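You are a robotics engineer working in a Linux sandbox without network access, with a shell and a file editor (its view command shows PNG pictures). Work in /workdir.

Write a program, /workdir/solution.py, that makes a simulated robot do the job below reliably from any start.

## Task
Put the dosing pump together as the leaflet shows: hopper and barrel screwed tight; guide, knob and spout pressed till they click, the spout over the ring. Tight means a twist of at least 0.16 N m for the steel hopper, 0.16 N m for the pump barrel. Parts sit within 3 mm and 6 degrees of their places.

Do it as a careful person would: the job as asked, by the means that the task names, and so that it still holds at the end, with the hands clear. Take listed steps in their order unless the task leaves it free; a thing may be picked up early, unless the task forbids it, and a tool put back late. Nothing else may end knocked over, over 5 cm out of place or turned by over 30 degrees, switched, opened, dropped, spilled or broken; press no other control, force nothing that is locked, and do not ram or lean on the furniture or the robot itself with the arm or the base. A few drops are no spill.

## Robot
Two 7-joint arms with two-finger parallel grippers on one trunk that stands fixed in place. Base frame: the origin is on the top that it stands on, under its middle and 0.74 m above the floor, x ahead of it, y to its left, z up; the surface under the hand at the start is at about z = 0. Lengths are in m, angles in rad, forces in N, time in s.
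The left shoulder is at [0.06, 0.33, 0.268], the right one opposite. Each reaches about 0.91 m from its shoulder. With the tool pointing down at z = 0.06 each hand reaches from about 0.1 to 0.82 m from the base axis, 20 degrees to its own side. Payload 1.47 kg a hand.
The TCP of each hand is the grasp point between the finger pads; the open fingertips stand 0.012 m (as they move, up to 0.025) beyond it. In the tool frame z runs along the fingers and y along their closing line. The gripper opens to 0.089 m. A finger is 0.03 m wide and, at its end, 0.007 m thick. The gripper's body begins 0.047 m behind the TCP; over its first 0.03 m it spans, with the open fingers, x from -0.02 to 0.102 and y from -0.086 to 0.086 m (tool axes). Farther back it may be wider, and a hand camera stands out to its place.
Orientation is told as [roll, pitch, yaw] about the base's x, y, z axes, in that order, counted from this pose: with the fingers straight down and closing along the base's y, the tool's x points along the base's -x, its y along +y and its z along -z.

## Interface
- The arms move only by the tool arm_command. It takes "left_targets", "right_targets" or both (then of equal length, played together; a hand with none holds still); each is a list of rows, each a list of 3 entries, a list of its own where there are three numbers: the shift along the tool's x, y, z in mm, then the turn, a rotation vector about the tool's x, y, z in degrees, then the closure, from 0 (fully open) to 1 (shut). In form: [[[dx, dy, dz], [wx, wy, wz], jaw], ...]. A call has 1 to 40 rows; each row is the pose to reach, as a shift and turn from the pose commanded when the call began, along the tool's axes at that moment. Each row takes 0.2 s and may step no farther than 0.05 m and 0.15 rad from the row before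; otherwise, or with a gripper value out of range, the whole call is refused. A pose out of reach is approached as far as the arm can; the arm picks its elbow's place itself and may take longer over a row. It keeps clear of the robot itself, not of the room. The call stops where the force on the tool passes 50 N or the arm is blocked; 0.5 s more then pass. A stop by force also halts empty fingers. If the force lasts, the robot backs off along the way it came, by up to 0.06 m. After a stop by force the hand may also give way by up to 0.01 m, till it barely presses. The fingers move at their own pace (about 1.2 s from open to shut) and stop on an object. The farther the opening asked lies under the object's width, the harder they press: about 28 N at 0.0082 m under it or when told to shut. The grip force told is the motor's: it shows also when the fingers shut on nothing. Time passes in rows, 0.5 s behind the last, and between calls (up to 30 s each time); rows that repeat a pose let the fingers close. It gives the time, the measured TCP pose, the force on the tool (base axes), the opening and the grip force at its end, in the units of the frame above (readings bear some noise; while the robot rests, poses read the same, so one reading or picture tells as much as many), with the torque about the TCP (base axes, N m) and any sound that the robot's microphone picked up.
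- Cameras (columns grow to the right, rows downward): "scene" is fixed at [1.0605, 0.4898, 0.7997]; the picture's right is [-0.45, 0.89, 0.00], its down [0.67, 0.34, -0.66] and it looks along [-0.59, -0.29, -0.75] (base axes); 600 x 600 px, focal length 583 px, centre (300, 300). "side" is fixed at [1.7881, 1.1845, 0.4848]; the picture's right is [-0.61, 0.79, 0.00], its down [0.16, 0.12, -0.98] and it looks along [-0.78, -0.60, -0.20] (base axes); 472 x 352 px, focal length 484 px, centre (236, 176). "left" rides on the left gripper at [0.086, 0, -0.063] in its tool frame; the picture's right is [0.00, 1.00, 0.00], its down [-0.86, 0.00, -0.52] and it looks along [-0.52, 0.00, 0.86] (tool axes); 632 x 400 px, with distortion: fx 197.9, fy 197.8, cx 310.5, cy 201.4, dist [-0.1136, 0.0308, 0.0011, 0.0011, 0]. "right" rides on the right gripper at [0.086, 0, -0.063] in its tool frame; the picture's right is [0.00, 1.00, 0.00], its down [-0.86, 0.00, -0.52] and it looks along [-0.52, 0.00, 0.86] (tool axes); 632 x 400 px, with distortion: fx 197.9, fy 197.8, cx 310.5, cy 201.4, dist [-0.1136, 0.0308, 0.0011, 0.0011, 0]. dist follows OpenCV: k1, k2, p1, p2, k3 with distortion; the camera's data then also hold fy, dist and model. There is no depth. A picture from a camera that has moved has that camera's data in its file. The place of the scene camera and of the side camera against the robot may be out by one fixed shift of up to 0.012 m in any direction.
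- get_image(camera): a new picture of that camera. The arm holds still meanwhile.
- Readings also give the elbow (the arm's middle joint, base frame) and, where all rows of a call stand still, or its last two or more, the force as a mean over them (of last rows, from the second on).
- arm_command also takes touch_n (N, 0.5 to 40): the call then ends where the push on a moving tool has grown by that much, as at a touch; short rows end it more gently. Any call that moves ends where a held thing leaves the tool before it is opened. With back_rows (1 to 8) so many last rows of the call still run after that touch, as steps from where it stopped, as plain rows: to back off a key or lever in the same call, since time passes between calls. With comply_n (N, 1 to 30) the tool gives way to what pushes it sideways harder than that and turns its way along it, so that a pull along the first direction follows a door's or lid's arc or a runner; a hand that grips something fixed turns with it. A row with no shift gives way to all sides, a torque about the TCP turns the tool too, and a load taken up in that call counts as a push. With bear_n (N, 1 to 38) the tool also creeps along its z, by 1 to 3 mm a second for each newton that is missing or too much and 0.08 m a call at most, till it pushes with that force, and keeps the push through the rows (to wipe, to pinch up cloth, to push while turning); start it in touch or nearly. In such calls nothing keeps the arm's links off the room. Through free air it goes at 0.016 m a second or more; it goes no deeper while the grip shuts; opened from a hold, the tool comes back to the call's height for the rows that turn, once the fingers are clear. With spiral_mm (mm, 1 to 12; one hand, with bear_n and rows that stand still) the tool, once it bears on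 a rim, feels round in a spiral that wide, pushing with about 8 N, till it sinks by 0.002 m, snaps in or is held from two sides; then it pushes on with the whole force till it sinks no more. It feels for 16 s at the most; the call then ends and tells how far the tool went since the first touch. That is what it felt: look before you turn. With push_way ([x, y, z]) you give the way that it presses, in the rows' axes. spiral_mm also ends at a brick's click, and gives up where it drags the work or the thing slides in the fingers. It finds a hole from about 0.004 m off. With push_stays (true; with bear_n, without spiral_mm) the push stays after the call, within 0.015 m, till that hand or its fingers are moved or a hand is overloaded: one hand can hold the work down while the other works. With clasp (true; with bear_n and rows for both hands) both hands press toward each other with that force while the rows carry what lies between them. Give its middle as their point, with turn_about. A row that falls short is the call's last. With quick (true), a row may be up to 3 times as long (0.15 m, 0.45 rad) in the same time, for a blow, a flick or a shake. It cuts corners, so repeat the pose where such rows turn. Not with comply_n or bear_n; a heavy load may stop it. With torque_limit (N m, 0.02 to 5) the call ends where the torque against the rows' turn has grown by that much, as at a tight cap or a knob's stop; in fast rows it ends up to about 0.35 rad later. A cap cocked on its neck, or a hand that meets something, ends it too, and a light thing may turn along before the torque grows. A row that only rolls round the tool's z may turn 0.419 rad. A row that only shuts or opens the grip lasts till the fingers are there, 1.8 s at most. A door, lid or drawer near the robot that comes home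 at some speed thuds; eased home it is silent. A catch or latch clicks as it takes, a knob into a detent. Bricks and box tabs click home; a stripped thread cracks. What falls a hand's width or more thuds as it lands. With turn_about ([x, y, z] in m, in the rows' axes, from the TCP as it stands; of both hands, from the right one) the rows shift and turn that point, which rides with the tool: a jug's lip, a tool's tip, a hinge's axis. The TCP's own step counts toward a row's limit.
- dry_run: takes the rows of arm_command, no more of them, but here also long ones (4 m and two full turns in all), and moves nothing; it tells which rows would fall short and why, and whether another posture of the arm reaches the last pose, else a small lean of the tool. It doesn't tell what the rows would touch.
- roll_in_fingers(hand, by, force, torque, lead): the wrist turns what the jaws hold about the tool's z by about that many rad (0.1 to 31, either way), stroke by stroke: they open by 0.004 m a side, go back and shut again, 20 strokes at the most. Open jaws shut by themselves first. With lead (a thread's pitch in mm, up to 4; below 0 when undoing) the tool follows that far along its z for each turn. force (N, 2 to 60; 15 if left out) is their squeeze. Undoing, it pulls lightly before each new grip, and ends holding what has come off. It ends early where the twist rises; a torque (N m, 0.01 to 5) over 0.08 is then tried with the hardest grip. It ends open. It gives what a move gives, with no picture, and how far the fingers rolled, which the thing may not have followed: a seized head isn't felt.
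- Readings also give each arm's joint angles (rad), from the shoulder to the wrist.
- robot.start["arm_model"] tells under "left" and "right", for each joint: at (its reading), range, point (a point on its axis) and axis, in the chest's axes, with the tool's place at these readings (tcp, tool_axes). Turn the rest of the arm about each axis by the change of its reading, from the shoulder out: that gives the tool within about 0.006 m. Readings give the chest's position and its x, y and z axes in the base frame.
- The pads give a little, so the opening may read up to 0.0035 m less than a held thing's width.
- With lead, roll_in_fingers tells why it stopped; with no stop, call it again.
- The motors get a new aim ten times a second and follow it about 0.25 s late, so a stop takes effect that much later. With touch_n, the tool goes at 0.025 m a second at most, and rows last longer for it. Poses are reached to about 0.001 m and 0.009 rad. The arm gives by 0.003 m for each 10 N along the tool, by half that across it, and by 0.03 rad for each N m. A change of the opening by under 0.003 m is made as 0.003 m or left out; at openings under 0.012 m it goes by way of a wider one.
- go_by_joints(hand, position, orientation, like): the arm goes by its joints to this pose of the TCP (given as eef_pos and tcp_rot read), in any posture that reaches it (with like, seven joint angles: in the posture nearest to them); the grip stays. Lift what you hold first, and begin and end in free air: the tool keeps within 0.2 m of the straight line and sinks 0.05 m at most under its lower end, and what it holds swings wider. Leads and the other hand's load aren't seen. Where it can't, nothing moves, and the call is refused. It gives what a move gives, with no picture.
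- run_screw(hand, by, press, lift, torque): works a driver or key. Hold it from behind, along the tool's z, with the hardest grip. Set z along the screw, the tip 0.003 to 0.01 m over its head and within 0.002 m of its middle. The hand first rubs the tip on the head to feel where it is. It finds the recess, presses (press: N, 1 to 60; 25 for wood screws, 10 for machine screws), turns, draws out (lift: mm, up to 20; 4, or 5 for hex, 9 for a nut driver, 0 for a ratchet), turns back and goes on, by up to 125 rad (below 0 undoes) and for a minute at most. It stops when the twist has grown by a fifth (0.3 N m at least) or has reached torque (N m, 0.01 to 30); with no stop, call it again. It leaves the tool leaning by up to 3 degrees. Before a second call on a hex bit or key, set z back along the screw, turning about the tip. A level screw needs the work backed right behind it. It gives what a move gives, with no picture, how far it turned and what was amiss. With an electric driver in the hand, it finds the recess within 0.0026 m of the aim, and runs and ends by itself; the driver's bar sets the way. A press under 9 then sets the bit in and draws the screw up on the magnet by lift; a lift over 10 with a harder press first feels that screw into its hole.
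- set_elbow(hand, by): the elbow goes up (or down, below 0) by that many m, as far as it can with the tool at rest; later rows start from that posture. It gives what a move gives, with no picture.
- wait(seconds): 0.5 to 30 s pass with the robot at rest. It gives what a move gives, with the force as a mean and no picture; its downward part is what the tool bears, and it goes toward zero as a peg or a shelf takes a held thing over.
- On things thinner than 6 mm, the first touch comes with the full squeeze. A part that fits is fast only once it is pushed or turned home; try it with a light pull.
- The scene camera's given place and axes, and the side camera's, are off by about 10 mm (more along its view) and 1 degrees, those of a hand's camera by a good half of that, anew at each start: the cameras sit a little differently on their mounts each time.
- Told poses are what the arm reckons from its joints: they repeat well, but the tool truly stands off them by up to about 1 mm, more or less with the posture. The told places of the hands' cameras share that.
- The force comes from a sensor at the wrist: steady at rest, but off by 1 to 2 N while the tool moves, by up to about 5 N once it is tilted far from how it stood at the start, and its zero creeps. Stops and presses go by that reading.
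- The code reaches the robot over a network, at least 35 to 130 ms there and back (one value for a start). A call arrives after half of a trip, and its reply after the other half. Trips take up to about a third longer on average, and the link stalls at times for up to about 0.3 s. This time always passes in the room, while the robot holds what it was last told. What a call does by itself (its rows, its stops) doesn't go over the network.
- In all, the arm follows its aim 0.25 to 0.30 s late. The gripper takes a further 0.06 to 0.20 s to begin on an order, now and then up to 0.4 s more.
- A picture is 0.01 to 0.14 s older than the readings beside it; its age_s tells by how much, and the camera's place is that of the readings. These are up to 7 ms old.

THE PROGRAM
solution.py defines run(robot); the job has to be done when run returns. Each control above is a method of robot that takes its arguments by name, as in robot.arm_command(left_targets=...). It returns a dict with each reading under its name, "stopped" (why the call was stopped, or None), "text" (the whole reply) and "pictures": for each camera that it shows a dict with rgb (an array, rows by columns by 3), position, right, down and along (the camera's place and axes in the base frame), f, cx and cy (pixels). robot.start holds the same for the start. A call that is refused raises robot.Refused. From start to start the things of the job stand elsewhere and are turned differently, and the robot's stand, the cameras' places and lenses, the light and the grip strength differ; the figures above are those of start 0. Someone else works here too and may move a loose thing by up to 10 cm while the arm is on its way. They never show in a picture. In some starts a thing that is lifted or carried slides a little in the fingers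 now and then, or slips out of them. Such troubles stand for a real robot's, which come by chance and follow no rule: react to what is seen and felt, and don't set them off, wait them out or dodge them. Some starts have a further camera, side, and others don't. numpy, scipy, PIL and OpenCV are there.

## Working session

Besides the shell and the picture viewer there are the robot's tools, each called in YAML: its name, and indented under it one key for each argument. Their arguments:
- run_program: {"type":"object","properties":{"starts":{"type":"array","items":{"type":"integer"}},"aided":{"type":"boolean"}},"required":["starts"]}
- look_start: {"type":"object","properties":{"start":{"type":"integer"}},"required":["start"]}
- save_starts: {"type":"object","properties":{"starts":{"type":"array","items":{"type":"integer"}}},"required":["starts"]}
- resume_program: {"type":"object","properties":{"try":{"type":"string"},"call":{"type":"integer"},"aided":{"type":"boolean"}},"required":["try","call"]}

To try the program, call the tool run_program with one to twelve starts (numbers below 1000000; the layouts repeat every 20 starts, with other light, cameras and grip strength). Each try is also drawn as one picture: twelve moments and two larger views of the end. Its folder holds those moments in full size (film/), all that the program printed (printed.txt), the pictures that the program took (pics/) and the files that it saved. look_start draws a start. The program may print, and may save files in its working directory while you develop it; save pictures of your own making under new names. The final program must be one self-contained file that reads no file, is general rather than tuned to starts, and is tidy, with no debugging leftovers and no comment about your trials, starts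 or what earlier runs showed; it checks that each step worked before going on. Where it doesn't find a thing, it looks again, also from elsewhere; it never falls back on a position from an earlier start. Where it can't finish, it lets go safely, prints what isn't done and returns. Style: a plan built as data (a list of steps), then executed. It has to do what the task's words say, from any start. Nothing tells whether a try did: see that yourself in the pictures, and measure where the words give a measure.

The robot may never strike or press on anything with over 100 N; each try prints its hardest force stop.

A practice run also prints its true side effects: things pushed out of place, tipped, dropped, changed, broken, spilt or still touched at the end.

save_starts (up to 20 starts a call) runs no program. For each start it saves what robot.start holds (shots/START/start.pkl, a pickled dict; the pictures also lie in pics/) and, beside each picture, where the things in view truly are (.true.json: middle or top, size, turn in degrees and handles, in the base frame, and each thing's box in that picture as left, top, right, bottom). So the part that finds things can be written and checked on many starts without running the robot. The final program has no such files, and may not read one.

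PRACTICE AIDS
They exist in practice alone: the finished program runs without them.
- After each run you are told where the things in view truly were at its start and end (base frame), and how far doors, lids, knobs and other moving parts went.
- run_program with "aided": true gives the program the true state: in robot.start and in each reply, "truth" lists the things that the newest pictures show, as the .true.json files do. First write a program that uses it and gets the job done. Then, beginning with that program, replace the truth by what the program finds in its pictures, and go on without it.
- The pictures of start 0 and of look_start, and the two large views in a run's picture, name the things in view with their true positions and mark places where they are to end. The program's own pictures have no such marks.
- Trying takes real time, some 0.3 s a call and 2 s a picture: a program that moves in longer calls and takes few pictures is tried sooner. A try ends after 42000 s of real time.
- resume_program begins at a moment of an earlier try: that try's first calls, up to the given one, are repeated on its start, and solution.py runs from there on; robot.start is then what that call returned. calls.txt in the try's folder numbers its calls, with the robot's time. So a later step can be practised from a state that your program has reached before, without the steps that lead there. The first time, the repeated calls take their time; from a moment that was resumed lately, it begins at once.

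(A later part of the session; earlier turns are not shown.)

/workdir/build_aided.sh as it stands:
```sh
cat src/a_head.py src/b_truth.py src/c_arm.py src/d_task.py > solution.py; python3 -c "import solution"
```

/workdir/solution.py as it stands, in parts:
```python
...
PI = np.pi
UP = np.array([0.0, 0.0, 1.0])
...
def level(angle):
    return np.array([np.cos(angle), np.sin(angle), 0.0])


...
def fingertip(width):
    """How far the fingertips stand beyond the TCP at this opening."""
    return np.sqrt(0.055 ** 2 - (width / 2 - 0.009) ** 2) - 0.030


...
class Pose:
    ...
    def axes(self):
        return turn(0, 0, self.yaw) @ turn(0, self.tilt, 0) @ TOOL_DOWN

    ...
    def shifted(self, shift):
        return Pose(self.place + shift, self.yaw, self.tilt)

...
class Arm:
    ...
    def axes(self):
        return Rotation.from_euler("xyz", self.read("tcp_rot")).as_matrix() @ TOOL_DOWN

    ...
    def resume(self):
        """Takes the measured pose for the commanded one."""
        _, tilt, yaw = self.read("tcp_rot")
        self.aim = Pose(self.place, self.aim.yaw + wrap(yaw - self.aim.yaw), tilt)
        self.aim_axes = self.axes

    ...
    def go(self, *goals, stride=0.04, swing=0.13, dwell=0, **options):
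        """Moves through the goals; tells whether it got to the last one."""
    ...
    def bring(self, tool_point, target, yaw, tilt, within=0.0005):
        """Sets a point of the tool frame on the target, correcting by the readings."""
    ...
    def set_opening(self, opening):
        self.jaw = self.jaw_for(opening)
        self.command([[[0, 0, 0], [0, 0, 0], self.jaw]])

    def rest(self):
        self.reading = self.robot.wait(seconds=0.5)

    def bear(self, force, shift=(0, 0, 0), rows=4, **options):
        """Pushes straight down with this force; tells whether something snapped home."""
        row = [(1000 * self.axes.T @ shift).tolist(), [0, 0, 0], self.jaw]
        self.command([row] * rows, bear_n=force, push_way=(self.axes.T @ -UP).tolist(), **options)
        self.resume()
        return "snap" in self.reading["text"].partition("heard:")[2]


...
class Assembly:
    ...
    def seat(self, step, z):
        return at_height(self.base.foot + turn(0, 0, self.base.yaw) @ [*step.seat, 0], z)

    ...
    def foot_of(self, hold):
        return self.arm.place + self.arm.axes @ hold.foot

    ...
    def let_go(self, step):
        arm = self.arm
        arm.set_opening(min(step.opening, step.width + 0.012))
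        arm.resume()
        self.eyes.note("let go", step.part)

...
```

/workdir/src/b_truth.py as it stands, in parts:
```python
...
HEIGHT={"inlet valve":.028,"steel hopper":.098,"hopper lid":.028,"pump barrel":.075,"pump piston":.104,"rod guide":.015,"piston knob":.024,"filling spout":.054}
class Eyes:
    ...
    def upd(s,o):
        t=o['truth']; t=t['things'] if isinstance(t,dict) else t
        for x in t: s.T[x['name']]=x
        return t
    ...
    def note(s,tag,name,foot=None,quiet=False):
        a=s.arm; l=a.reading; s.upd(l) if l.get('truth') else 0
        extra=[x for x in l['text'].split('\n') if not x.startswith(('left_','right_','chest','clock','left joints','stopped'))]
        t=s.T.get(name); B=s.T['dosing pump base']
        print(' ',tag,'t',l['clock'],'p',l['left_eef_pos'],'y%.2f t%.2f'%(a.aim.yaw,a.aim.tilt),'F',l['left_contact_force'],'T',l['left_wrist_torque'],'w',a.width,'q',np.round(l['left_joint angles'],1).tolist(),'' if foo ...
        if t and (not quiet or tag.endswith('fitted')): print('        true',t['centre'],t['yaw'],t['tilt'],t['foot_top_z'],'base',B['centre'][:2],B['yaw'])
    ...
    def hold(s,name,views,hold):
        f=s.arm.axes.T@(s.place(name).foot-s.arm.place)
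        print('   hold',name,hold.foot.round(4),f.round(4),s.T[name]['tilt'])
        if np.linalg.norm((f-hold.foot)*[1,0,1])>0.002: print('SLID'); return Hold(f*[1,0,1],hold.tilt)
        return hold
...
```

run_program:
  starts: [0,1,8]
  aided: true

```text
start 0: the program ran to its end; ended at 451 s after 281 calls; force stops 0; side effects: none; picture: runs/013_start0/film.png
truly, at the start (base frame, m): dosing pump base middle [0.517, 0.175, 0.045], turned 13.0 degrees; inlet valve middle [0.754, 0.334, 0.018], turned 174.0 degrees; pump piston middle [0.325, 0.17, 0.056], turned 180.0 degrees; hopper lid middle [0.832, 0.311, 0.018], turned 174.0 degrees; steel hopper middle [0.816, 0.207, 0.053], turned 174.0 degrees; pump barrel middle [0.245, 0.17, 0.042], turned 180.0 degrees; rod guide middle [0.327, 0.235, 0.012], turned 180.0 degrees; piston knob middle [0.327, 0.302, 0.016], turned 180.0 degrees; filling spout middle [0.25, 0.298, 0.052], turned 180.0 degrees; washed pump tray middle [0.285, 0.23, 0.02], turned 180.0 degrees
truly, at the end (base frame, m): dosing pump base middle [0.514, 0.176, 0.045], turned 15.0 degrees; inlet valve middle [0.45, 0.18, 0.092], turned 153.0 degrees; pump piston middle [0.517, 0.198, 0.13], turned -134.0 degrees; hopper lid middle [0.45, 0.179, 0.183], turned 153.0 degrees; steel hopper middle [0.449, 0.18, 0.127], turned 174.0 degrees; pump barrel middle [0.517, 0.198, 0.116], turned -117.0 degrees; rod guide middle [0.517, 0.198, 0.152], turned -91.0 degrees; piston knob middle [0.327, 0.302, 0.016], turned 180.0 degrees; filling spout middle [0.25, 0.298, 0.052], turned 180.0 degrees; dosing pump leaflet middle [0.645, -0.049, 0.133], turned 170.0 degrees; washed pump tray middle [0.285, 0.23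, 0.02], turned 180.0 degrees; washed hopper tray middle [0.792, 0.265, 0.006], turned 174.0 degrees; type holder middle [0.685, 0.111, -0.183], turned 180.0 degrees
99.0 1 [0.152, 0.168] base [0.514, 0.176] 15.0
  spiral t 439.3 p [0.5165, 0.1982, 0.171] y-2.88 t0.00 F [0.1, 1.0, 1.1] T [0.03, 0.05, -0.01] w 0.0388 q [0.0, 0.1, 0.2, 2.1, -0.0, 0.9, 0.5] [0.517  0.198  0.1455] 4 (left hand): it sank and bears again, or is held from two sides; the comm ['the left tool went since the first touch: [0.0001, 0.0008, -0.0064]']
        true [0.517, 0.197, 0.153] -99.0 0 [0.146, 0.161] base [0.514, 0.176] 15.0
  press 8 t 440.7 p [0.517, 0.1983, 0.1709] y-2.88 t0.00 F [-3.5, 1.7, 7.9] T [0.09, 0.16, 0.02] w 0.0388 q [0.0, 0.1, 0.2, 2.1, -0.0, 0.9, 0.5]   
        true [0.517, 0.198, 0.153] -99.0 0 [0.146, 0.161] base [0.514, 0.176] 15.0
  press 14 t 442.2 p [0.517, 0.1983, 0.1708] y-2.88 t0.01 F [-5.3, 2.9, 14.5] T [0.14, 0.2, 0.0] w 0.0388 q [0.0, 0.1, 0.2, 2.1, -0.0, 0.9, 0.6]   
        true [0.517, 0.197, 0.153] -99.0 0 [0.146, 0.161] base [0.514, 0.176] 15.0
  press 20 t 443.7 p [0.5173, 0.1984, 0.1704] y-2.88 t0.01 F [-7.5, 2.8, 20.3] T [0.09, 0.18, 0.0] w 0.0388 q [0.0, 0.1, 0.2, 2.1, -0.0, 0.9, 0.5]   
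        true [0.517, 0.198, 0.153] -99.0 0 [0.146, 0.161] base [0.514, 0.176] 15.0
  press 25 t 445.1 p [0.5177, 0.1987, 0.168] y-2.88 t0.02 F [-4.5, 2.6, 21.8] T [0.14, 0.11, -0.03] w 0.0384 q [0.0, 0.1, 0.2, 2.1, -0.0, 0.9, 0.5]   
        true [0.518, 0.198, 0.153] -98.0 0 [0.145, 0.161] base [0.514, 0.176] 15.0
  press 30 t 446.6 p [0.5179, 0.1985, 0.156] y-2.89 t0.02 F [-2.8, 1.3, 20.8] T [0.14, -0.01, -0.06] w 0.0377 q [0.0, 0.1, 0.2, 2.2, -0.0, 0.9, 0.6]   ['heard: snap']
        true [0.517, 0.198, 0.152] -91.0 0 [0.144, 0.16] base [0.514, 0.176] 15.0
  let go t 448.3 p [0.5178, 0.1985, 0.1559] y-2.89 t0.02 F [0.2, 0.1, 0.2] T [-0.01, 0.02, 0.0] w 0.0508 q [0.0, 0.1, 0.2, 2.2, -0.0, 0.9, 0.6]   
        true [0.517, 0.198, 0.152] -91.0 0 [0.145, 0.16] base [0.514, 0.176] 15.0
TROUBLE the arm stopped short (out of reach)
  trouble t 449.6 p [0.514, 0.1997, 0.1872] y-2.89 t0.00 F [0.3, 0.2, 0.1] T [-0.01, 0.03, 0.0] w 0.0508 q [0.0, 0.1, 0.2, 2.1, -0.0, 1.0, 0.5]   
        true [0.517, 0.198, 0.152] -91.0 0 [0.145, 0.16] base [0.514, 0.176] 15.0
  trouble t 450.7 p [0.5143, 0.1992, 0.1871] y-2.89 t0.00 F [0.3, 0.1, 0.1] T [0.0, 0.03, 0.0] w 0.0508 q [0.1, 0.1, 0.2, 2.1, -0.0, 1.0, 0.5]   
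        true [0.517, 0.198, 0.152] -91.0 0 [0.145, 0.16] base [0.514, 0.176] 15.0
  trouble t 450.7 p [0.5143, 0.1992, 0.1871] y-2.89 t0.00 F [0.3, 0.1, 0.1] T [0.0, 0.03, 0.0] w 0.0508 q [0.1, 0.1, 0.2, 2.1, -0.0, 1.0, 0.5]

start 1: the program ran to its end; ended at 440 s after 275 calls; force stops 0; side effects: none; picture: runs/013_start1/film.png
truly, at the start (base frame, m): dosing pump base middle [0.491, 0.206, 0.045], turned -104.0 degrees; inlet valve middle [0.713, 0.304, 0.018], turned 170.0 degrees; pump piston middle [0.325, 0.17, 0.056], turned 180.0 degrees; hopper lid middle [0.789, 0.276, 0.018], turned 170.0 degrees; steel hopper middle [0.766, 0.173, 0.053], turned 170.0 degrees; pump barrel middle [0.245, 0.17, 0.042], turned 180.0 degrees; rod guide middle [0.327, 0.235, 0.012], turned 180.0 degrees; piston knob middle [0.327, 0.302, 0.016], turned 180.0 degrees; filling spout middle [0.25, 0.298, 0.052], turned 180.0 degrees; dosing pump leaflet middle [0.525, -0.097, 0.133], turned 171.0 degrees; washed pump tray middle [0.285, 0.23, 0.02], turned 180.0 degrees
truly, at the end (base frame, m): dosing pump base middle [0.491, 0.206, 0.045], turned -104.0 degrees; inlet valve middle [0.525, 0.261, 0.092], turned 66.0 degrees; pump piston middle [0.508, 0.193, 0.13], turned 107.0 degrees; hopper lid middle [0.526, 0.261, 0.183], turned 166.0 degrees; steel hopper middle [0.525, 0.261, 0.127], turned -175.0 degrees; pump barrel middle [0.508, 0.193, 0.116], turned 127.0 degrees; rod guide middle [0.508, 0.193, 0.152], turned 122.0 degrees; piston knob middle [0.327, 0.302, 0.016], turned 180.0 degrees; filling spout middle [0.25, 0.298, 0.052], turned 180.0 degrees; washed pump tray middle [0.285, 0.23, 0.02], turned 180.0 degrees;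 dosing pump leaflet middle [0.525, -0.097, 0.133], turned 171.0 degrees; washed hopper tray middle [0.746, 0.233, 0.006], turned 170.0 degrees; night cream pot middle [0.505, 0.16, -0.189], turned 180.0 degrees; type holder middle [0.685, 0.111, -0.183], turned 180.0 degrees
5 0.1456] 2 (left hand): the force on the tool changed by as much as was asked; the c 
        true [0.508, 0.193, 0.153] 130.0 0 [0.146, 0.161] base [0.491, 0.206] -104.0
  press 8 t 428.5 p [0.5086, 0.1931, 0.1715] y-4.96 t0.00 F [-4.9, 1.0, 9.2] T [0.05, 0.04, -0.01] w 0.0388 q [0.3, 0.1, 0.0, 2.1, 0.0, 0.9, -1.5]   
        true [0.509, 0.193, 0.153] 130.0 0 [0.146, 0.161] base [0.491, 0.206] -104.0
  press 14 t 429.9 p [0.5085, 0.193, 0.1715] y-4.96 t0.00 F [-4.9, 1.5, 13.2] T [0.03, 0.05, 0.0] w 0.0388 q [0.3, 0.1, 0.0, 2.1, 0.0, 0.9, -1.5]   
        true [0.509, 0.193, 0.153] 130.0 0 [0.146, 0.161] base [0.491, 0.206] -104.0
  press 20 t 431.4 p [0.5086, 0.1931, 0.1714] y-4.96 t0.00 F [-6.8, 1.3, 19.7] T [0.03, 0.11, 0.0] w 0.0388 q [0.3, 0.1, 0.0, 2.1, 0.0, 0.9, -1.5]   
        true [0.509, 0.193, 0.153] 130.0 0 [0.145, 0.161] base [0.491, 0.206] -104.0
  press 25 t 432.9 p [0.5085, 0.193, 0.1677] y-4.96 t0.00 F [-6.7, 2.0, 21.3] T [0.05, 0.02, 0.0] w 0.0384 q [0.3, 0.1, 0.0, 2.2, -0.0, 0.9, -1.5]   
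        true [0.509, 0.193, 0.153] 127.0 0 [0.146, 0.161] base [0.491, 0.206] -104.0
  press 30 t 434.4 p [0.5086, 0.1934, 0.162] y-4.96 t0.00 F [-7.7, 1.6, 26.2] T [0.0, 0.06, 0.0] w 0.0376 q [0.3, 0.1, 0.0, 2.2, 0.0, 0.9, -1.5]   
        true [0.509, 0.193, 0.153] 122.0 0 [0.145, 0.161] base [0.491, 0.206] -104.0
  press 34 t 435.9 p [0.508, 0.1935, 0.1606] y-4.96 t0.00 F [-9.7, 2.3, 33.9] T [0.05, 0.2, 0.03] w 0.0376 q [0.3, 0.1, 0.0, 2.2, 0.0, 0.9, -1.5]   ['heard: snap']
        true [0.508, 0.193, 0.152] 122.0 0 [0.144, 0.16] base [0.491, 0.206] -104.0
  let go t 437.6 p [0.5079, 0.1936, 0.1606] y-4.96 t0.00 F [-0.4, 0.2, -0.3] T [-0.03, -0.04, -0.01] w 0.0508 q [0.3, 0.1, 0.0, 2.2, 0.0, 0.9, -1.5]   
        true [0.508, 0.193, 0.152] 122.0 0 [0.145, 0.16] base [0.491, 0.206] -104.0
TROUBLE the arm stopped short (out of reach)
  trouble t 438.8 p [0.5045, 0.1948, 0.1853] y-4.96 t-0.00 F [-0.7, 0.2, -0.2] T [-0.03, -0.09, -0.02] w 0.0508 q [0.3, 0.0, 0.0, 2.1, -0.0, 1.0, -1.5]   
        true [0.508, 0.193, 0.152] 122.0 0 [0.145, 0.16] base [0.491, 0.206] -104.0
  trouble t 440.0 p [0.5043, 0.1948, 0.1849] y-4.96 t-0.00 F [-0.8, 0.0, -0.3] T [0.0, -0.1, -0.01] w 0.0508 q [0.3, 0.0, 0.0, 2.1, -0.0, 1.0, -1.5]   
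        true [0.508, 0.193, 0.152] 122.0 0 [0.145, 0.16] base [0.491, 0.206] -104.0
  trouble t 440.0 p [0.5043, 0.1948, 0.1849] y-4.96 t-0.00 F [-0.8, 0.0, -0.3] T [0.0, -0.1, -0.01] w 0.0508 q [0.3, 0.0, 0.0, 2.1, -0.0, 1.0, -1.5]

start 8: the program ran to its end; ended at 470 s after 310 calls; force stops 0; side effects: none; picture: runs/013_start8/film.png
truly, at the start (base frame, m): dosing pump base middle [0.449, 0.204, 0.045], turned 4.0 degrees; inlet valve middle [0.622, 0.295, 0.018], turned -165.0 degrees; pump piston middle [0.275, 0.17, 0.056], turned 180.0 degrees; hopper lid middle [0.704, 0.301, 0.018], turned -165.0 degrees; steel hopper middle [0.725, 0.198, 0.053], turned -165.0 degrees; pump barrel middle [0.195, 0.17, 0.042], turned 180.0 degrees; rod guide middle [0.277, 0.235, 0.012], turned 180.0 degrees; piston knob middle [0.277, 0.302, 0.016], turned 180.0 degrees; filling spout middle [0.2, 0.298, 0.052], turned -180.0 degrees; dosing pump leaflet middle [0.564, -0.095, 0.133], turned 175.0 degrees; washed pump tray middle [0.235, 0.23, 0.02], turned 180.0 degrees; washed hopper tray middle [0.682, 0.244, 0.006], turned -165.0 degrees
truly, at the end (base frame, m): dosing pump base middle [0.449, 0.204, 0.045], turned 4.0 degrees; inlet valve middle [0.385, 0.219, 0.092], turned 180.0 degrees; pump piston middle [0.455, 0.225, 0.13], turned -139.0 degrees; hopper lid middle [0.386, 0.219, 0.183], turned 178.0 degrees; steel hopper middle [0.386, 0.219, 0.127], turned -165.0 degrees; pump barrel middle [0.455, 0.225, 0.116], turned -15.0 degrees; rod guide middle [0.455, 0.225, 0.152], turned -118.0 degrees; piston knob middle [0.455, 0.225, 0.186], turned -66.0 degrees; filling spout middle [0.2, 0.298, 0.052], turned -180.0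 degrees; washed pump tray middle [0.235, 0.23, 0.02], turned -180.0 degrees; washed hopper tray middle [0.682, 0.244, 0.006], turned -165.0 degrees; dosing pump leaflet middle [0.564, -0.095, 0.133], turned 175.0 degrees
, -0.4, 0.5, 2.5, 0.2, 0.8, 0.2]   
   hold piston knob [-0.005   0.      0.0382] [-0.0048  0.0007  0.0385] 0
  lowered t 458.7 p [0.4518, 0.2243, 0.2139] y-3.08 t0.24 F [-0.2, 0.5, 1.0] T [-0.05, 0.0, -0.02] w 0.03 q [-0.3, -0.4, 0.5, 2.5, 0.2, 0.8, 0.2] [0.4562 0.2246 0.1757] 1 (left hand): the force on the tool changed by as much as was asked; the c 
        true [0.456, 0.224, 0.188] -66.0 1 [0.175, 0.2] base [0.449, 0.204] 4.0
  press 8 t 460.1 p [0.452, 0.2241, 0.2136] y-3.08 t0.25 F [-2.5, 1.9, 8.6] T [0.05, 0.09, -0.01] w 0.03 q [-0.3, -0.4, 0.5, 2.5, 0.2, 0.8, 0.2]   
        true [0.456, 0.224, 0.187] -66.0 0 [0.175, 0.199] base [0.449, 0.204] 4.0
  press 14 t 461.6 p [0.4522, 0.2242, 0.2135] y-3.08 t0.25 F [-4.9, 3.0, 14.0] T [0.1, 0.19, 0.0] w 0.03 q [-0.3, -0.4, 0.5, 2.5, 0.2, 0.8, 0.2]   
        true [0.457, 0.224, 0.187] -66.0 0 [0.175, 0.199] base [0.449, 0.204] 4.0
  press 20 t 463.0 p [0.4524, 0.2243, 0.2133] y-3.08 t0.26 F [-6.1, 3.1, 19.6] T [0.09, 0.15, -0.01] w 0.03 q [-0.3, -0.4, 0.5, 2.5, 0.2, 0.8, 0.2]   
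        true [0.457, 0.224, 0.187] -66.0 1 [0.175, 0.199] base [0.449, 0.204] 4.0
  press 25 t 464.4 p [0.4524, 0.2244, 0.2132] y-3.08 t0.26 F [-7.5, 2.4, 24.1] T [0.05, 0.14, 0.0] w 0.03 q [-0.3, -0.4, 0.5, 2.5, 0.2, 0.7, 0.2]   
        true [0.457, 0.224, 0.187] -66.0 1 [0.175, 0.199] base [0.449, 0.204] 4.0
  press 30 t 465.8 p [0.4517, 0.2246, 0.212] y-3.08 t0.27 F [-7.9, 3.2, 29.0] T [0.16, 0.11, 0.01] w 0.03 q [-0.3, -0.4, 0.5, 2.5, 0.2, 0.7, 0.2]   ['heard: snap']
        true [0.457, 0.224, 0.186] -66.0 1 [0.174, 0.198] base [0.449, 0.204] 4.0
  let go t 467.9 p [0.4514, 0.2248, 0.2123] y-3.08 t0.27 F [0.0, 0.3, 0.0] T [-0.04, 0.03, -0.02] w 0.0417 q [-0.3, -0.4, 0.5, 2.5, 0.2, 0.7, 0.2]   
        true [0.455, 0.225, 0.186] -66.0 0 [0.174, 0.198] base [0.449, 0.204] 4.0
TROUBLE the arm stopped short (out of reach)
  trouble t 469.1 p [0.4485, 0.2253, 0.2384] y-3.08 t0.25 F [0.6, 0.1, 0.3] T [-0.01, 0.12, -0.01] w 0.0417 q [-0.3, -0.5, 0.5, 2.5, 0.2, 0.8, 0.2]   
        true [0.455, 0.225, 0.186] -66.0 0 [0.174, 0.198] base [0.449, 0.204] 4.0
  trouble t 470.2 p [0.4486, 0.2253, 0.2382] y-3.08 t0.25 F [0.4, 0.2, 0.2] T [-0.03, 0.09, -0.01] w 0.0417 q [-0.3, -0.5, 0.5, 2.5, 0.2, 0.8, 0.2]   
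        true [0.455, 0.225, 0.186] -66.0 0 [0.174, 0.198] base [0.449, 0.204] 4.0
  trouble t 470.2 p [0.4486, 0.2253, 0.2382] y-3.08 t0.25 F [0.4, 0.2, 0.2] T [-0.03, 0.09, -0.01] w 0.0417 q [-0.3, -0.5, 0.5, 2.5, 0.2, 0.8, 0.2]
```

```bash
cd /workdir; cat > dev/log.sh <<'E'
#!/bin/sh
# compact log
sed -E 's/ q \[[^]]*\]//; s/\(left hand\): //; s/the force on the tool changed by as much as was asked.*/touch/; s/the torque grew.*/torque/' "$1" | cut -c1-${2:-175}
E
chmod +x dev/log.sh; dev/log.sh runs/013_start0/printed.txt | grep -v -E "^  (grip|survey|fine)" | sed -n '30,125p'
```

```text
        true [0.452, 0.18, 0.132] -21.0 0 [0.083, 0.181] base [0.517, 0.175] 13.0
  stroke 3.20 t 123.1 p [0.4519, 0.18, 0.1713] y-4.31 t0.00 F [1.5, -2.4, 0.1] T [0.09, 0.04, 0.02] w 0.0573   
        true [0.452, 0.18, 0.131] -113.0 0 [0.082, 0.18] base [0.517, 0.175] 13.0
  stroke 4.80 t 133.9 p [0.4518, 0.1805, 0.1698] y-4.31 t0.00 F [0.0, 0.3, 0.1] T [-0.02, 0.02, -0.01] w 0.0575   
        true [0.452, 0.18, 0.13] 155.0 0 [0.081, 0.179] base [0.517, 0.175] 13.0
  stroke 6.40 t 145.7 p [0.4521, 0.18, 0.1693] y-4.31 t0.00 F [-0.7, -2.7, 0.4] T [0.0, -0.01, 0.03] w 0.058   
        true [0.452, 0.18, 0.13] 63.0 0 [0.08, 0.179] base [0.517, 0.175] 13.0
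  stroke 8.00 t 156.7 p [0.4519, 0.1802, 0.1683] y-4.31 t0.00 F [-2.5, -0.5, 1.3] T [0.0, 0.0, 0.03] w 0.0584   
        true [0.452, 0.18, 0.129] -28.0 0 [0.08, 0.178] base [0.517, 0.175] 13.0
  stroke 9.60 t 167.7 p [0.4518, 0.1803, 0.1678] y-4.31 t0.00 F [0.0, 0.0, 0.3] T [0.0, 0.0, 0.01] w 0.0584   
        true [0.452, 0.18, 0.128] -120.0 0 [0.079, 0.177] base [0.517, 0.175] 13.0
  stroke 11.20 t 177.0 p [0.4522, 0.1806, 0.1669] y-3.67 t-0.00 F [0.0, 0.3, 0.4] T [0.01, 0.0, -0.11] w 0.0588  10 torque
        true [0.452, 0.18, 0.128] -175.0 0 [0.079, 0.177] base [0.517, 0.175] 13.0
  tight 12.38 t 184.6 p [0.4523, 0.1803, 0.1667] y-3.88 t0.00 F [-0.1, -0.3, 0.2] T [0.02, 0.0, 0.23] w 0.0588   
        true [0.452, 0.18, 0.127] 173.0 0 [0.078, 0.176] base [0.517, 0.175] 13.0
  let go t 185.8 p [0.4523, 0.1803, 0.1666] y-3.89 t-0.00 F [0.1, -0.1, 0.1] T [0.02, 0.01, -0.01] w 0.0713   
        true [0.452, 0.18, 0.127] 173.0 0 [0.078, 0.176] base [0.517, 0.175] 13.0
  steel hopper fitted t 188.3 p [0.452, 0.1802, 0.2115] y-3.89 t-0.00 F [0.1, -0.1, 0.1] T [0.02, 0.02, 0.0] w 0.0888   
        true [0.452, 0.18, 0.127] 173.0 0 [0.078, 0.176] base [0.517, 0.175] 13.0
== hopper lid
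  hopper lid above t 192.7 p [0.7776, 0.3132, 0.151] y-3.17 t0.40 F [-0.6, 0.4, 0.7] T [-0.04, -0.07, -0.03] w 0.0444   
  hopper lid near t 194.5 p [0.8247, 0.3117, 0.0865] y-3.17 t0.40 F [-0.7, 0.5, 0.6] T [-0.06, -0.06, -0.03] w 0.0444   
  hopper lid gripped t 203.4 p [0.8243, 0.3113, 0.0446] y-3.17 t0.40 F [-0.5, 0.3, 0.7] T [-0.02, -0.07, -0.01] w 0.0181   
  hopper lid aside t 209.2 p [0.3881, 0.204, 0.2535] y-3.51 t0.40 F [-0.7, 0.6, 0.1] T [-0.07, -0.1, -0.02] w 0.0181   
   hold hopper lid [-0.0088  0.      0.0404] [-0.0091  0.0004  0.0402] 0
  hopper lid over t 210.7 p [0.4441, 0.1824, 0.2269] y-3.51 t0.40 F [-0.8, 0.7, 0.2] T [-0.07, -0.09, -0.02] w 0.0181   
   hold hopper lid [-0.0088  0.      0.0404] [-0.0092  0.0008  0.0406] 0
  lowered t 216.5 p [0.4458, 0.183, 0.2144] y-3.50 t0.40 F [-1.1, 0.8, 0.3] T [-0.09, -0.1, -0.02] w 0.0181 [0.4529 0.1804 0.1738] 1 touch
        true [0.453, 0.18, 0.188] 154.0 2 [0.173, 0.203] base [0.517, 0.175] 13.0
  pushed t 217.7 p [0.4451, 0.1831, 0.2136] y-3.50 t0.41 F [-4.7, 2.5, 6.6] T [-0.1, -0.13, -0.01] w 0.0181 [0.4524 0.1804 0.173 ]  
        true [0.452, 0.18, 0.187] 154.0 3 [0.171, 0.203] base [0.517, 0.175] 13.0
  spiral t 228.2 p [0.4422, 0.1822, 0.2095] y-3.50 t0.41 F [-0.6, 0.9, 1.0] T [-0.06, -0.11, 0.0] w 0.0181 [0.4498 0.1798 0.169 ] 4 it sank and bears again, or is held from tw
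        true [0.449, 0.179, 0.184] 153.0 0 [0.169, 0.198] base [0.514, 0.176] 15.0
  let go t 229.4 p [0.4422, 0.1822, 0.2094] y-3.50 t0.41 F [-0.7, 0.7, 0.6] T [-0.06, -0.08, -0.01] w 0.0295   
        true [0.449, 0.179, 0.183] 153.0 0 [0.169, 0.197] base [0.514, 0.176] 15.0
  hopper lid fitted t 232.2 p [0.4421, 0.1826, 0.2544] y-3.50 t0.41 F [-0.8, 0.8, 0.3] T [-0.09, -0.11, -0.01] w 0.0636   
        true [0.449, 0.179, 0.183] 153.0 0 [0.169, 0.197] base [0.514, 0.176] 15.0
== pump barrel
  pump barrel above t 235.3 p [0.2443, 0.1703, 0.1867] y-3.85 t0.00 F [0.1, -0.1, 0.1] T [0.03, 0.0, 0.0] w 0.0547   
  pump barrel near t 236.7 p [0.2446, 0.1697, 0.1272] y-3.85 t0.00 F [-0.2, 0.2, -0.1] T [-0.02, -0.04, 0.0] w 0.0547   
  pump barrel gripped t 245.5 p [0.245, 0.1702, 0.0865] y-3.85 t0.00 F [0.1, 0.1, 0.4] T [0.0, 0.0, 0.0] w 0.0312   
  pump barrel aside t 250.9 p [0.4626, 0.1835, 0.2955] y-2.91 t0.00 F [-0.2, 0.1, -1.0] T [-0.01, -0.05, 0.0] w 0.0312   
MOVED dosing pump base Place(foot=array([0.517, 0.175, 0.   ]), yaw=np.float64(0.22689280275926285), lean=0.0) Place(foot=array([0.514, 0.176, 0.   ]), yaw=np.float64(0.261799
   hold pump barrel [ 0.0003 -0.      0.0825] [0.0004 0.0009 0.0825] 0
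  pump barrel over t 252.7 p [0.5179, 0.1979, 0.1828] y-2.91 t0.00 F [0.2, 0.0, -1.1] T [0.02, 0.02, 0.0] w 0.0312   
   hold pump barrel [ 0.0003 -0.      0.0825] [0.0002 0.0005 0.0828] 0
  lowered t 259.7 p [0.5166, 0.1984, 0.1666] y-2.91 t0.00 F [-1.3, 2.4, -0.6] T [-0.02, -0.1, -0.02] w 0.0312 [0.5171 0.1987 0.0841] 1 touch
        true [0.517, 0.198, 0.122] -125.0 0 [0.084, 0.159] base [0.514, 0.176] 15.0
  let go t 260.9 p [0.5163, 0.1969, 0.1665] y-2.91 t0.00 F [0.0, 0.0, 0.1] T [0.01, -0.01, 0.0] w 0.0435   
        true [0.517, 0.198, 0.122] -125.0 0 [0.084, 0.159] base [0.514, 0.176] 15.0
  stroke 0.00 t 268.5 p [0.5158, 0.1987, 0.1662] y-3.52 t0.00 F [-3.5, 2.6, 1.7] T [0.21, 0.06, 0.04] w 0.0321   
        true [0.517, 0.198, 0.121] 161.0 0 [0.084, 0.159] base [0.514, 0.176] 15.0
  stroke 1.30 t 278.6 p [0.5162, 0.1987, 0.1658] y-3.52 t0.00 F [-3.9, 3.0, 1.7] T [0.06, 0.06, 0.03] w 0.0312   
        true [0.517, 0.198, 0.121] 86.0 0 [0.083, 0.158] base [0.514, 0.176] 15.0
  stroke 2.60 t 288.9 p [0.5164, 0.1988, 0.1651] y-3.52 t0.00 F [-2.0, 2.0, 0.6] T [-0.01, -0.01, 0.03] w 0.0321   
        true [0.517, 0.198, 0.12] 12.0 0 [0.082, 0.157] base [0.514, 0.176] 15.0
  stroke 3.90 t 299.0 p [0.5168, 0.1985, 0.1641] y-3.52 t0.00 F [-1.8, 2.5, 0.0] T [0.01, -0.03, 0.03] w 0.0312   
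        true [0.517, 0.198, 0.119] -63.0 0 [0.082, 0.157] base [0.514, 0.176] 15.0
  stroke 5.20 t 309.5 p [0.5161, 0.199, 0.1634] y-3.52 t0.00 F [-3.6, 3.8, 1.4] T [0.23, 0.08, 0.04] w 0.0316   
        true [0.517, 0.198, 0.119] -137.0 0 [0.081, 0.156] base [0.514, 0.176] 15.0
  stroke 6.50 t 320.2 p [0.5158, 0.1989, 0.1633] y-3.52 t0.00 F [-3.3, 3.4, 1.5] T [0.21, 0.06, 0.05] w 0.0316   
        true [0.517, 0.198, 0.118] 149.0 0 [0.081, 0.156] base [0.514, 0.176] 15.0
  stroke 7.80 t 330.8 p [0.5164, 0.1989, 0.163] y-3.52 t0.00 F [-2.1, 1.9, 0.7] T [0.01, -0.02, 0.03] w 0.0316   
        true [0.517, 0.198, 0.118] 75.0 0 [0.08, 0.155] base [0.514, 0.176] 15.0
  stroke 9.10 t 341.1 p [0.5163, 0.199, 0.1621] y-3.52 t0.00 F [-3.4, 2.9, 1.7] T [0.22, 0.07, 0.04] w 0.0316   
        true [0.517, 0.198, 0.117] 0.0 0 [0.079, 0.154] base [0.514, 0.176] 15.0
  stroke 10.40 t 351.2 p [0.5159, 0.1989, 0.1609] y-3.52 t0.00 F [-3.2, 2.6, 1.5] T [0.22, 0.08, 0.02] w 0.0316   
        true [0.517, 0.198, 0.116] -74.0 0 [0.079, 0.154] base [0.514, 0.176] 15.0
  stroke 11.70 t 359.4 p [0.5162, 0.1981, 0.161] y-2.72 t-0.00 F [-0.1, 0.6, 0.1] T [0.0, 0.01, -0.09] w 0.0316  5 torque
        true [0.517, 0.198, 0.116] -102.0 0 [0.079, 0.154] base [0.514, 0.176] 15.0
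  tight 12.47 t 369.5 p [0.5162, 0.1984, 0.161] y-3.00 t0.00 F [0.1, -0.1, 0.1] T [0.01, 0.01, 0.27] w 0.0316   
        true [0.517, 0.198, 0.116] -117.0 0 [0.078, 0.153] base [0.514, 0.176] 15.0
  let go t 370.8 p [0.5162, 0.1984, 0.1609] y-2.99 t-0.00 F [0.2, 0.0, 0.0] T [0.01, 0.02, 0.0] w 0.0433   
        true [0.517, 0.198, 0.116] -117.0 0 [0.078, 0.153] base [0.514, 0.176] 15.0
  pump barrel fitted t 373.5 p [0.516, 0.1983, 0.2067] y-2.99 t-0.00 F [0.2, 0.0, -0.1] T [0.01, 0.02, 0.0] w 0.0752   
        true [0.517, 0.198, 0.116] -117.0 0 [0.078, 0.153] base [0.514, 0.176] 15.0
== pump piston
  pump piston above t 377.7 p [0.2516, 0.2134, 0.1719] y-3.68 t0.00 F [0.2, 0.0, 0.0] T [0.01, 0.02, -0.01] w 0.0351   
  pump piston near t 379.3 p [0.3256, 0.169, 0.153] y-3.68 t0.00 F [0.1, 0.0, 0.0] T [0.01, 0.0, -0.01] w 0.0351   
  pump piston gripped t 388.3 p [0.3251, 0.17, 0.1126] y-3.68 t0.00 F [0.3, -0.2, 0.2] T [0.01, 0.02, -0.01] w 0.0099   
  pump piston aside t 393.5 p [0.4594, 0.1819, 0.323] y-2.88 t0.00 F [0.2, -0.2, -0.3] T [0.03, 0.01, -0.01] w 0.0099   
   hold pump piston [0.0005 0.     0.1086] [-1.00e-04  9.00e-04  1.08e-01] 0
  pump piston over t 395.1 p [0.5173, 0.1975, 0.2725] y-2.88 t0.00 F [0.2, -0.1, -0.1] T [0.02, 0.02, -0.01] w 0.0099   
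   hold pump piston [0.0005 0.     0.1086] [1.000e-04 5.000e-04 1.085e-01] 0
  lowered t 401.6 p [0.5165, 0.198, 0.1864] y-2.88 t0.00 F [0.5, 0.4, 0.7] T [0.04, 0.02, 0.0] w 0.0099 [0.5172 0.1982 0.0778] 3 touch
        true [0.517, 0.197, 0.13] -134.0 0 [0.078, 0.182] base [0.514, 0.176] 15.0
  let go t 402.9 p [0.5164, 0.198, 0.1863] y-2.88 t0.00 F [0.2, 0.0, 0.1] T [0.02, 0.03, 0.0] w 0.0216   
        true [0.517, 0.197, 0.13] -134.0 0 [0.078, 0.182] base [0.514, 0.176] 15.0
  pump piston fitted t 405.6 p [0.5163, 0.197, 0.2318] y-2.88 t0.00 F [0.3, -0.1, -0.1] T [0.03, 0.05, -0.01] w 0.0547   
        true [0.517, 0.197, 0.13] -134.0 0 [0.078, 0.182] base [0.514, 0.176] 15.0
== rod guide
  rod guide above t 410.2 p [0.2913, 0.313, 0.1507] y-4.28 t0.00 F [0.2, -0.1, 0.2] T [0.02, 0.02, 0.0] w 0.0596   
  rod guide near t 412.2 p [0.3266, 0.2341, 0.07] y-4.28 t0.00 F [0.3, 0.1, 0.2] T [-0.01, 0.03, 0.01] w 0.0596   
  rod guide gripped t 419.9 p [0.3261, 0.2352, 0.0295] y-4.28 t0.00 F [0.4, 0.0, 0.7] T [0.01, 0.07, 0.0] w 0.0388   
  rod guide aside t 425.9 p [0.4574, 0.1818, 0.2406] y-2.88 t0.00 F [0.2, 0.0, 0.1] T [0.01, 0.01, -0.01] w 0.0388   
   hold rod guide [ 0.0004 -0.      0.0255] [0.0003 0.0008 0.0256] 0
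```

```bash
cd /workdir; for s in 1 8; do dev/log.sh runs/013_start$s/printed.txt | grep -E -A1 "lowered|pushed|spiral|tight|fitted|dry|SLID|MOVED|gripped" | grep -v "^--" | grep -v "==" | sed -E 's/ T \[[^]]*\]//' | cut -c1-150; done; tail -8 runs/013_start8/calls.txt | cut -c1-200
```

```text
MOVED inlet valve Place(foot=array([0.713, 0.304, 0.004]), yaw=np.float64(2.9670597283903604), lean=0.0) Place(foot=array([0.723, 0.236, 0.004]), yaw=
  inlet valve above t 50.1 p [0.7307, 0.151, 0.1505] y-1.48 t0.00 F [-0.1, 0.4, -0.2] w 0.0352   
  inlet valve gripped t 59.4 p [0.7229, 0.2362, 0.0438] y-1.48 t0.00 F [0.0, 0.5, -0.3] w 0.0128   
  inlet valve aside t 66.1 p [0.466, 0.2694, 0.2556] y-3.29 t0.00 F [-0.2, 0.3, -0.5] w 0.0128   
  lowered t 72.0 p [0.5259, 0.2607, 0.1173] y-3.29 t0.00 F [-0.4, 0.5, 0.5] w 0.0128 [0.5259 0.2608 0.0775] 1 touch
        true [0.525, 0.261, 0.092] 66.0 0 [0.078, 0.106] base [0.491, 0.206] -104.0
  inlet valve fitted t 76.0 p [0.5252, 0.2607, 0.1623] y-3.29 t0.00 F [-0.1, 0.5, -0.2] w 0.0547   
        true [0.525, 0.261, 0.092] 66.0 0 [0.078, 0.106] base [0.491, 0.206] -104.0
  steel hopper gripped t 91.2 p [0.7637, 0.1732, 0.0926] y-3.36 t0.25 F [0.0, 0.5, -0.1] w 0.0588   
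  steel hopper aside t 96.8 p [0.4635, 0.2694, 0.3032] y-3.29 t0.25 F [-0.1, 0.5, -2.2] w 0.0588   
  lowered t 104.1 p [0.523, 0.2612, 0.1729] y-3.29 t0.26 F [0.0, 0.5, -1.9] w 0.0588 [0.5258 0.2603 0.0843] 1 touch
        true [0.525, 0.261, 0.133] 174.0 0 [0.084, 0.182] base [0.491, 0.206] -104.0
  tight 12.37 t 203.3 p [0.5252, 0.2611, 0.1662] y-3.66 t0.00 F [-0.2, 0.3, 0.1] w 0.0588   
        true [0.525, 0.261, 0.127] -175.0 0 [0.078, 0.176] base [0.491, 0.206] -104.0
  steel hopper fitted t 207.2 p [0.5253, 0.2611, 0.2119] y-3.65 t0.00 F [-0.1, 0.7, -0.3] w 0.0887   
        true [0.525, 0.261, 0.127] -175.0 0 [0.078, 0.176] base [0.491, 0.206] -104.0
  hopper lid gripped t 217.6 p [0.7839, 0.2762, 0.0448] y-3.22 t0.25 F [-0.1, 0.4, 0.2] w 0.018   
  hopper lid aside t 222.8 p [0.461, 0.2705, 0.2562] y-3.29 t0.25 F [-0.1, 0.5, -0.2] w 0.018   
  lowered t 229.3 p [0.5209, 0.2614, 0.2098] y-3.28 t0.25 F [0.1, 0.2, 0.8] w 0.018 [0.5258 0.2606 0.169 ] 1 touch
        true [0.526, 0.261, 0.183] 166.0 0 [0.169, 0.197] base [0.491, 0.206] -104.0
  hopper lid fitted t 233.5 p [0.5207, 0.2617, 0.2548] y-3.28 t0.25 F [0.0, 0.4, 0.0] w 0.0636   
        true [0.526, 0.261, 0.183] 166.0 0 [0.169, 0.197] base [0.491, 0.206] -104.0
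  pump barrel gripped t 247.8 p [0.2446, 0.1702, 0.0865] y-3.85 t0.00 F [0.0, 0.7, 0.1] w 0.0313   
  pump barrel aside t 253.4 p [0.5218, 0.2524, 0.2983] y-4.96 t0.00 F [-0.1, 0.7, -1.6] w 0.0313   
  lowered t 262.2 p [0.5081, 0.1935, 0.1669] y-4.96 t0.00 F [-0.2, 0.5, 0.3] w 0.0313 [0.5083 0.1933 0.0844] 1 touch
        true [0.508, 0.193, 0.122] 117.0 0 [0.084, 0.159] base [0.491, 0.206] -104.0
  tight 12.41 t 365.3 p [0.508, 0.1932, 0.1609] y-5.05 t0.00 F [-0.5, -0.4, -0.2] w 0.032   
        true [0.508, 0.193, 0.116] 127.0 0 [0.078, 0.153] base [0.491, 0.206] -104.0
  pump barrel fitted t 369.3 p [0.5081, 0.1932, 0.2056] y-5.05 t0.00 F [-0.8, 0.3, -0.2] w 0.0751   
        true [0.508, 0.193, 0.116] 127.0 0 [0.078, 0.153] base [0.491, 0.206] -104.0
  pump piston gripped t 380.6 p [0.3243, 0.1696, 0.1136] y-3.68 t0.00 F [-0.7, 0.2, 0.1] w 0.01   
  pump piston aside t 386.4 p [0.5236, 0.2524, 0.3247] y-4.96 t0.00 F [-0.7, 0.1, -0.6] w 0.01   
  lowered t 393.6 p [0.509, 0.1939, 0.1878] y-4.95 t0.00 F [-0.8, 0.5, 0.4] w 0.01 [0.5083 0.1933 0.0782] 3 touch
        true [0.509, 0.193, 0.13] 107.0 1 [0.078, 0.182] base [0.491, 0.206] -104.0
  pump piston fitted t 397.4 p [0.5089, 0.1941, 0.2326] y-4.95 t0.00 F [-0.7, 0.0, -0.3] w 0.0547   
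        true [0.508, 0.193, 0.13] 107.0 0 [0.078, 0.182] base [0.491, 0.206] -104.0
  rod guide gripped t 412.1 p [0.3273, 0.235, 0.0301] y-4.08 t0.00 F [-0.5, 0.2, 0.2] w 0.0388   
  rod guide aside t 417.3 p [0.5224, 0.2519, 0.2417] y-4.96 t0.00 F [-1.0, 0.2, -0.2] w 0.0388   
  lowered t 427.0 p [0.5082, 0.1933, 0.1717] y-4.96 t0.00 F [-0.7, 0.0, 0.3] w 0.0388 [0.5083 0.1935 0.1456] 2 touch
        true [0.508, 0.193, 0.153] 130.0 0 [0.146, 0.161] base [0.491, 0.206] -104.0
  inlet valve gripped t 42.7 p [0.6211, 0.2944, 0.0437] y-3.20 t0.00 F [0.0, 0.1, -0.2] w 0.0129   
  inlet valve aside t 48.0 p [0.3272, 0.24, 0.253] y-3.47 t0.00 F [-0.1, -0.2, -0.3] w 0.0129   
  lowered t 56.2 p [0.3848, 0.2192, 0.1271] y-3.47 t0.01 F [-0.4, 0.4, 0.4] w 0.0129 [0.3858 0.219  0.0874] 1 touch
        true [0.386, 0.219, 0.102] 180.0 0 [0.088, 0.116] base [0.449, 0.204] 4.0
  pushed t 57.4 p [0.3845, 0.2197, 0.1236] y-3.47 t0.01 F [-0.5, 0.3, 0.1] w 0.0129 [0.3855 0.2195 0.0839]  
        true [0.386, 0.219, 0.098] 180.0 0 [0.084, 0.112] base [0.449, 0.204] 4.0
  spiral t 64.5 p [0.3827, 0.22, 0.1173] y-3.46 t0.04 F [-0.2, 0.2, 0.7] w 0.0129 [0.3853 0.2197 0.0777] 4 it sank and bears again, or is held from tw
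        true [0.385, 0.219, 0.092] 180.0 0 [0.078, 0.106] base [0.449, 0.204] 4.0
  inlet valve fitted t 68.4 p [0.3824, 0.2198, 0.1618] y-3.46 t0.04 F [0.2, 0.1, -0.1] w 0.0549   
        true [0.385, 0.219, 0.092] 180.0 0 [0.078, 0.106] base [0.449, 0.204] 4.0
  steel hopper gripped t 81.6 p [0.7244, 0.1983, 0.0935] y-3.34 t0.00 F [-0.3, 0.8, 2.4] w 0.0588   
  steel hopper aside t 87.7 p [0.328, 0.2383, 0.3051] y-3.47 t0.00 F [-0.2, -0.2, -2.0] w 0.0588   
  lowered t 96.7 p [0.3847, 0.2199, 0.1736] y-3.46 t-0.00 F [1.0, 0.3, -2.5] w 0.0588 [0.3849 0.2195 0.0841] 1 touch
        true [0.385, 0.219, 0.133] -173.0 0 [0.084, 0.182] base [0.449, 0.204] 4.0
  tight 12.43 t 195.2 p [0.3854, 0.2196, 0.1669] y-3.90 t0.00 F [-0.1, -0.3, 0.1] w 0.0588   
        true [0.385, 0.219, 0.127] -165.0 0 [0.078, 0.176] base [0.449, 0.204] 4.0
  steel hopper fitted t 198.8 p [0.3858, 0.2198, 0.2122] y-3.90 t0.00 F [0.0, 0.0, -0.3] w 0.0885   
        true [0.385, 0.219, 0.127] -165.0 0 [0.078, 0.176] base [0.449, 0.204] 4.0
  hopper lid gripped t 212.4 p [0.7046, 0.301, 0.0419] y-3.19 t0.00 F [0.0, 0.1, -0.2] w 0.0179   
  hopper lid aside t 218.0 p [0.3296, 0.2371, 0.2523] y-3.47 t0.00 F [0.1, -0.1, -0.3] w 0.0179   
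  lowered t 225.2 p [0.3865, 0.2192, 0.2071] y-3.46 t0.00 F [-0.3, 0.3, 0.6] w 0.0179 [0.3857 0.2195 0.1692] 1 touch
        true [0.385, 0.219, 0.183] 178.0 0 [0.169, 0.197] base [0.449, 0.204] 4.0
  hopper lid fitted t 228.9 p [0.3858, 0.22, 0.2518] y-3.46 t0.00 F [0.1, -0.1, -0.2] w 0.0636   
        true [0.385, 0.219, 0.183] 178.0 0 [0.169, 0.197] base [0.449, 0.204] 4.0
  pump barrel gripped t 242.4 p [0.1981, 0.1717, 0.0888] y-5.81 t0.25 F [0.2, 0.2, -0.1] w 0.0319   
  pump barrel aside t 251.1 p [0.3928, 0.2191, 0.2992] y-3.07 t0.25 F [0.2, 0.1, -1.3] w 0.0319   
  lowered t 256.4 p [0.452, 0.2251, 0.1691] y-3.08 t0.26 F [-0.3, 0.5, 0.3] w 0.0319 [0.4558 0.2256 0.0843] 1 touch
        true [0.455, 0.225, 0.122] -23.0 0 [0.084, 0.159] base [0.449, 0.204] 4.0
  tight 12.47 t 359.0 p [0.455, 0.2251, 0.1607] y-3.17 t0.00 F [0.1, -0.2, 0.2] w 0.0308   
        true [0.455, 0.225, 0.116] -15.0 0 [0.078, 0.153] base [0.449, 0.204] 4.0
  pump barrel fitted t 362.7 p [0.455, 0.2249, 0.2061] y-3.17 t0.00 F [0.2, 0.1, 0.0] w 0.0745   
        true [0.455, 0.225, 0.116] -15.0 0 [0.078, 0.153] base [0.449, 0.204] 4.0
  pump piston gripped t 374.2 p [0.2747, 0.1704, 0.1125] y-3.78 t0.00 F [0.3, -0.1, 0.1] w 0.0101   
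  pump piston aside t 379.0 p [0.3949, 0.2214, 0.3235] y-3.07 t0.00 F [-0.1, 0.0, -0.4] w 0.0101   
  lowered t 389.0 p [0.4547, 0.2239, 0.1866] y-3.07 t0.00 F [0.1, 0.7, 0.6] w 0.0101 [0.4556 0.224  0.0781] 3 touch
        true [0.455, 0.224, 0.13] -139.0 1 [0.078, 0.182] base [0.449, 0.204] 4.0
  pump piston fitted t 392.8 p [0.4542, 0.2241, 0.2315] y-3.07 t0.00 F [0.4, 0.0, 0.1] w 0.0549   
        true [0.455, 0.224, 0.13] -139.0 0 [0.078, 0.182] base [0.449, 0.204] 4.0
  rod guide gripped t 408.1 p [0.2769, 0.236, 0.0308] y-4.15 t0.00 F [0.0, 0.3, 0.1] w 0.0389   
  rod guide aside t 413.6 p [0.395, 0.2205, 0.2424] y-3.07 t0.00 F [-0.1, -0.1, -0.2] w 0.0389   
  lowered t 418.6 p [0.4549, 0.2247, 0.1785] y-3.08 t-0.00 F [0.0, -0.1, -0.2] w 0.0389 [0.4559 0.2248 0.1517] 2 touch
        true [0.455, 0.224, 0.159] -118.0 3 [0.15, 0.168] base [0.449, 0.204] 4.0
  pushed t 419.8 p [0.4553, 0.2246, 0.1781] y-3.07 t0.00 F [-1.2, 1.7, 6.9] w 0.0389 [0.4563 0.2248 0.1513]  
        true [0.456, 0.224, 0.159] -118.0 4 [0.15, 0.168] base [0.449, 0.204] 4.0
  spiral t 422.1 p [0.4546, 0.2252, 0.1733] y-3.08 t0.02 F [0.0, 0.1, 1.8] w 0.0389 [0.4561 0.2249 0.1465] 4 it sank and bears again, or is held from 
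        true [0.456, 0.225, 0.154] -118.0 5 [0.144, 0.164] base [0.449, 0.204] 4.0
  rod guide fitted t 430.7 p [0.4537, 0.2252, 0.2057] y-3.08 t0.03 F [0.1, 0.2, -0.3] w 0.0801   
        true [0.455, 0.225, 0.152] -118.0 0 [0.145, 0.16] base [0.449, 0.204] 4.0
  piston knob gripped t 443.2 p [0.2788, 0.3063, 0.0422] y-5.07 t0.25 F [0.6, -0.3, 0.2] w 0.03   
  piston knob aside t 450.6 p [0.391, 0.2189, 0.2532] y-3.07 t0.25 F [-0.1, 0.3, -0.1] w 0.03   
  lowered t 458.7 p [0.4518, 0.2243, 0.2139] y-3.08 t0.24 F [-0.2, 0.5, 1.0] w 0.03 [0.4562 0.2246 0.1757] 1 touch
        true [0.456, 0.224, 0.188] -66.0 1 [0.175, 0.2] base [0.449, 0.204] 4.0
303 461.6 s arm_command
304 463.0 s arm_command
305 464.4 s arm_command
306 465.8 s arm_command
307 467.9 s arm_command
308 469.1 s arm_command
309 470.2 s wait
310 470.3 s get_image
```

```bash
cd /workdir; cat > dev/p1.py <<'E'

def lower(self, step, hold):
    arm=self.arm; yaw=arm.aim.yaw
    ex,ey=level(yaw),level(yaw+PI/2)
    for dx,dy in [(0,0),(1,0),(-1,0),(2,0),(-2,0),(0,1),(0,-1),(0,2),(0,-2),(0,3),(0,0)]:
        top=step.entry+0.003
        arm.bring(hold.foot,self.seat(step,top)+(dx*ex+dy*ey)*1e-3,yaw,hold.tilt)
        deep=max(step.loose-0.004,step.entry-0.015) if step.part=='pump piston' and (dx or dy) else step.loose-0.004
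        arm.go(arm.aim.shifted((deep-top)*UP),touch_n=3)
        f=self.foot_of(hold); e=f-self.seat(step,0); self.eyes.upd(arm.reading); t=self.eyes.T[step.part]
        print('  probe',step.part,dx,dy,'at %.1f %.1f z %.1f'%(e@ex*1e3,e@ey*1e3,f[2]*1e3),'true',t['foot_top_z'],t['tilt'],self.eyes.T['dosing pump base']['centre'])
        if (dx,dy)!=(0,0) or not getattr(self,'second',0)==step.part:
            self.second=step.part
            arm.go(arm.aim.shifted((top-f[2])*UP),stride=0.02)
    if f[2]>step.loose+0.002:
        arm.bear(6,rows=10,comply_n=2); self.eyes.note('comply',step.part,self.foot_of(hold))
Assembly.lower=lower
def unload(self):
    arm=self.arm; p=arm.place
    arm.go(arm.aim.shifted(0.025*UP),stride=0.04); print('  after up 25:',(arm.place-p).round(4)); arm.resume()
def click(self,step,hold):
    arm=self.arm
    if step.part!='filling spout':
        self.let_go(step); unload(self)
        top=self.seat(step,step.loose+HEIGHT[step.part]); w=0.016 if step.part=='rod guide' else 0.0
        arm.bring(np.array([0,0,fingertip(w)]),top+0.008*UP,arm.aim.yaw,0.0); arm.set_opening(w)
        arm.go(arm.aim.shifted(-0.015*UP),touch_n=3); self.eyes.note('tip',step.part,arm.place+arm.axes@[0,0,fingertip(w)])
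    for f in (8,16,24,30,38):
        s=arm.bear(f,rows=6,comply_n=2); self.eyes.note('press %d'%f,step.part)
        if s: break
    arm.rest(); self.eyes.note('rest',step.part)
    if step.part=='filling spout': self.let_go(step)
    unload(self)
Assembly.click=click
E
sed -i 's/s.n>900/s.n>1200/' src/b_truth.py; sh build_aided.sh; cat dev/p1.py >> solution.py
```

```text
(no output)
```

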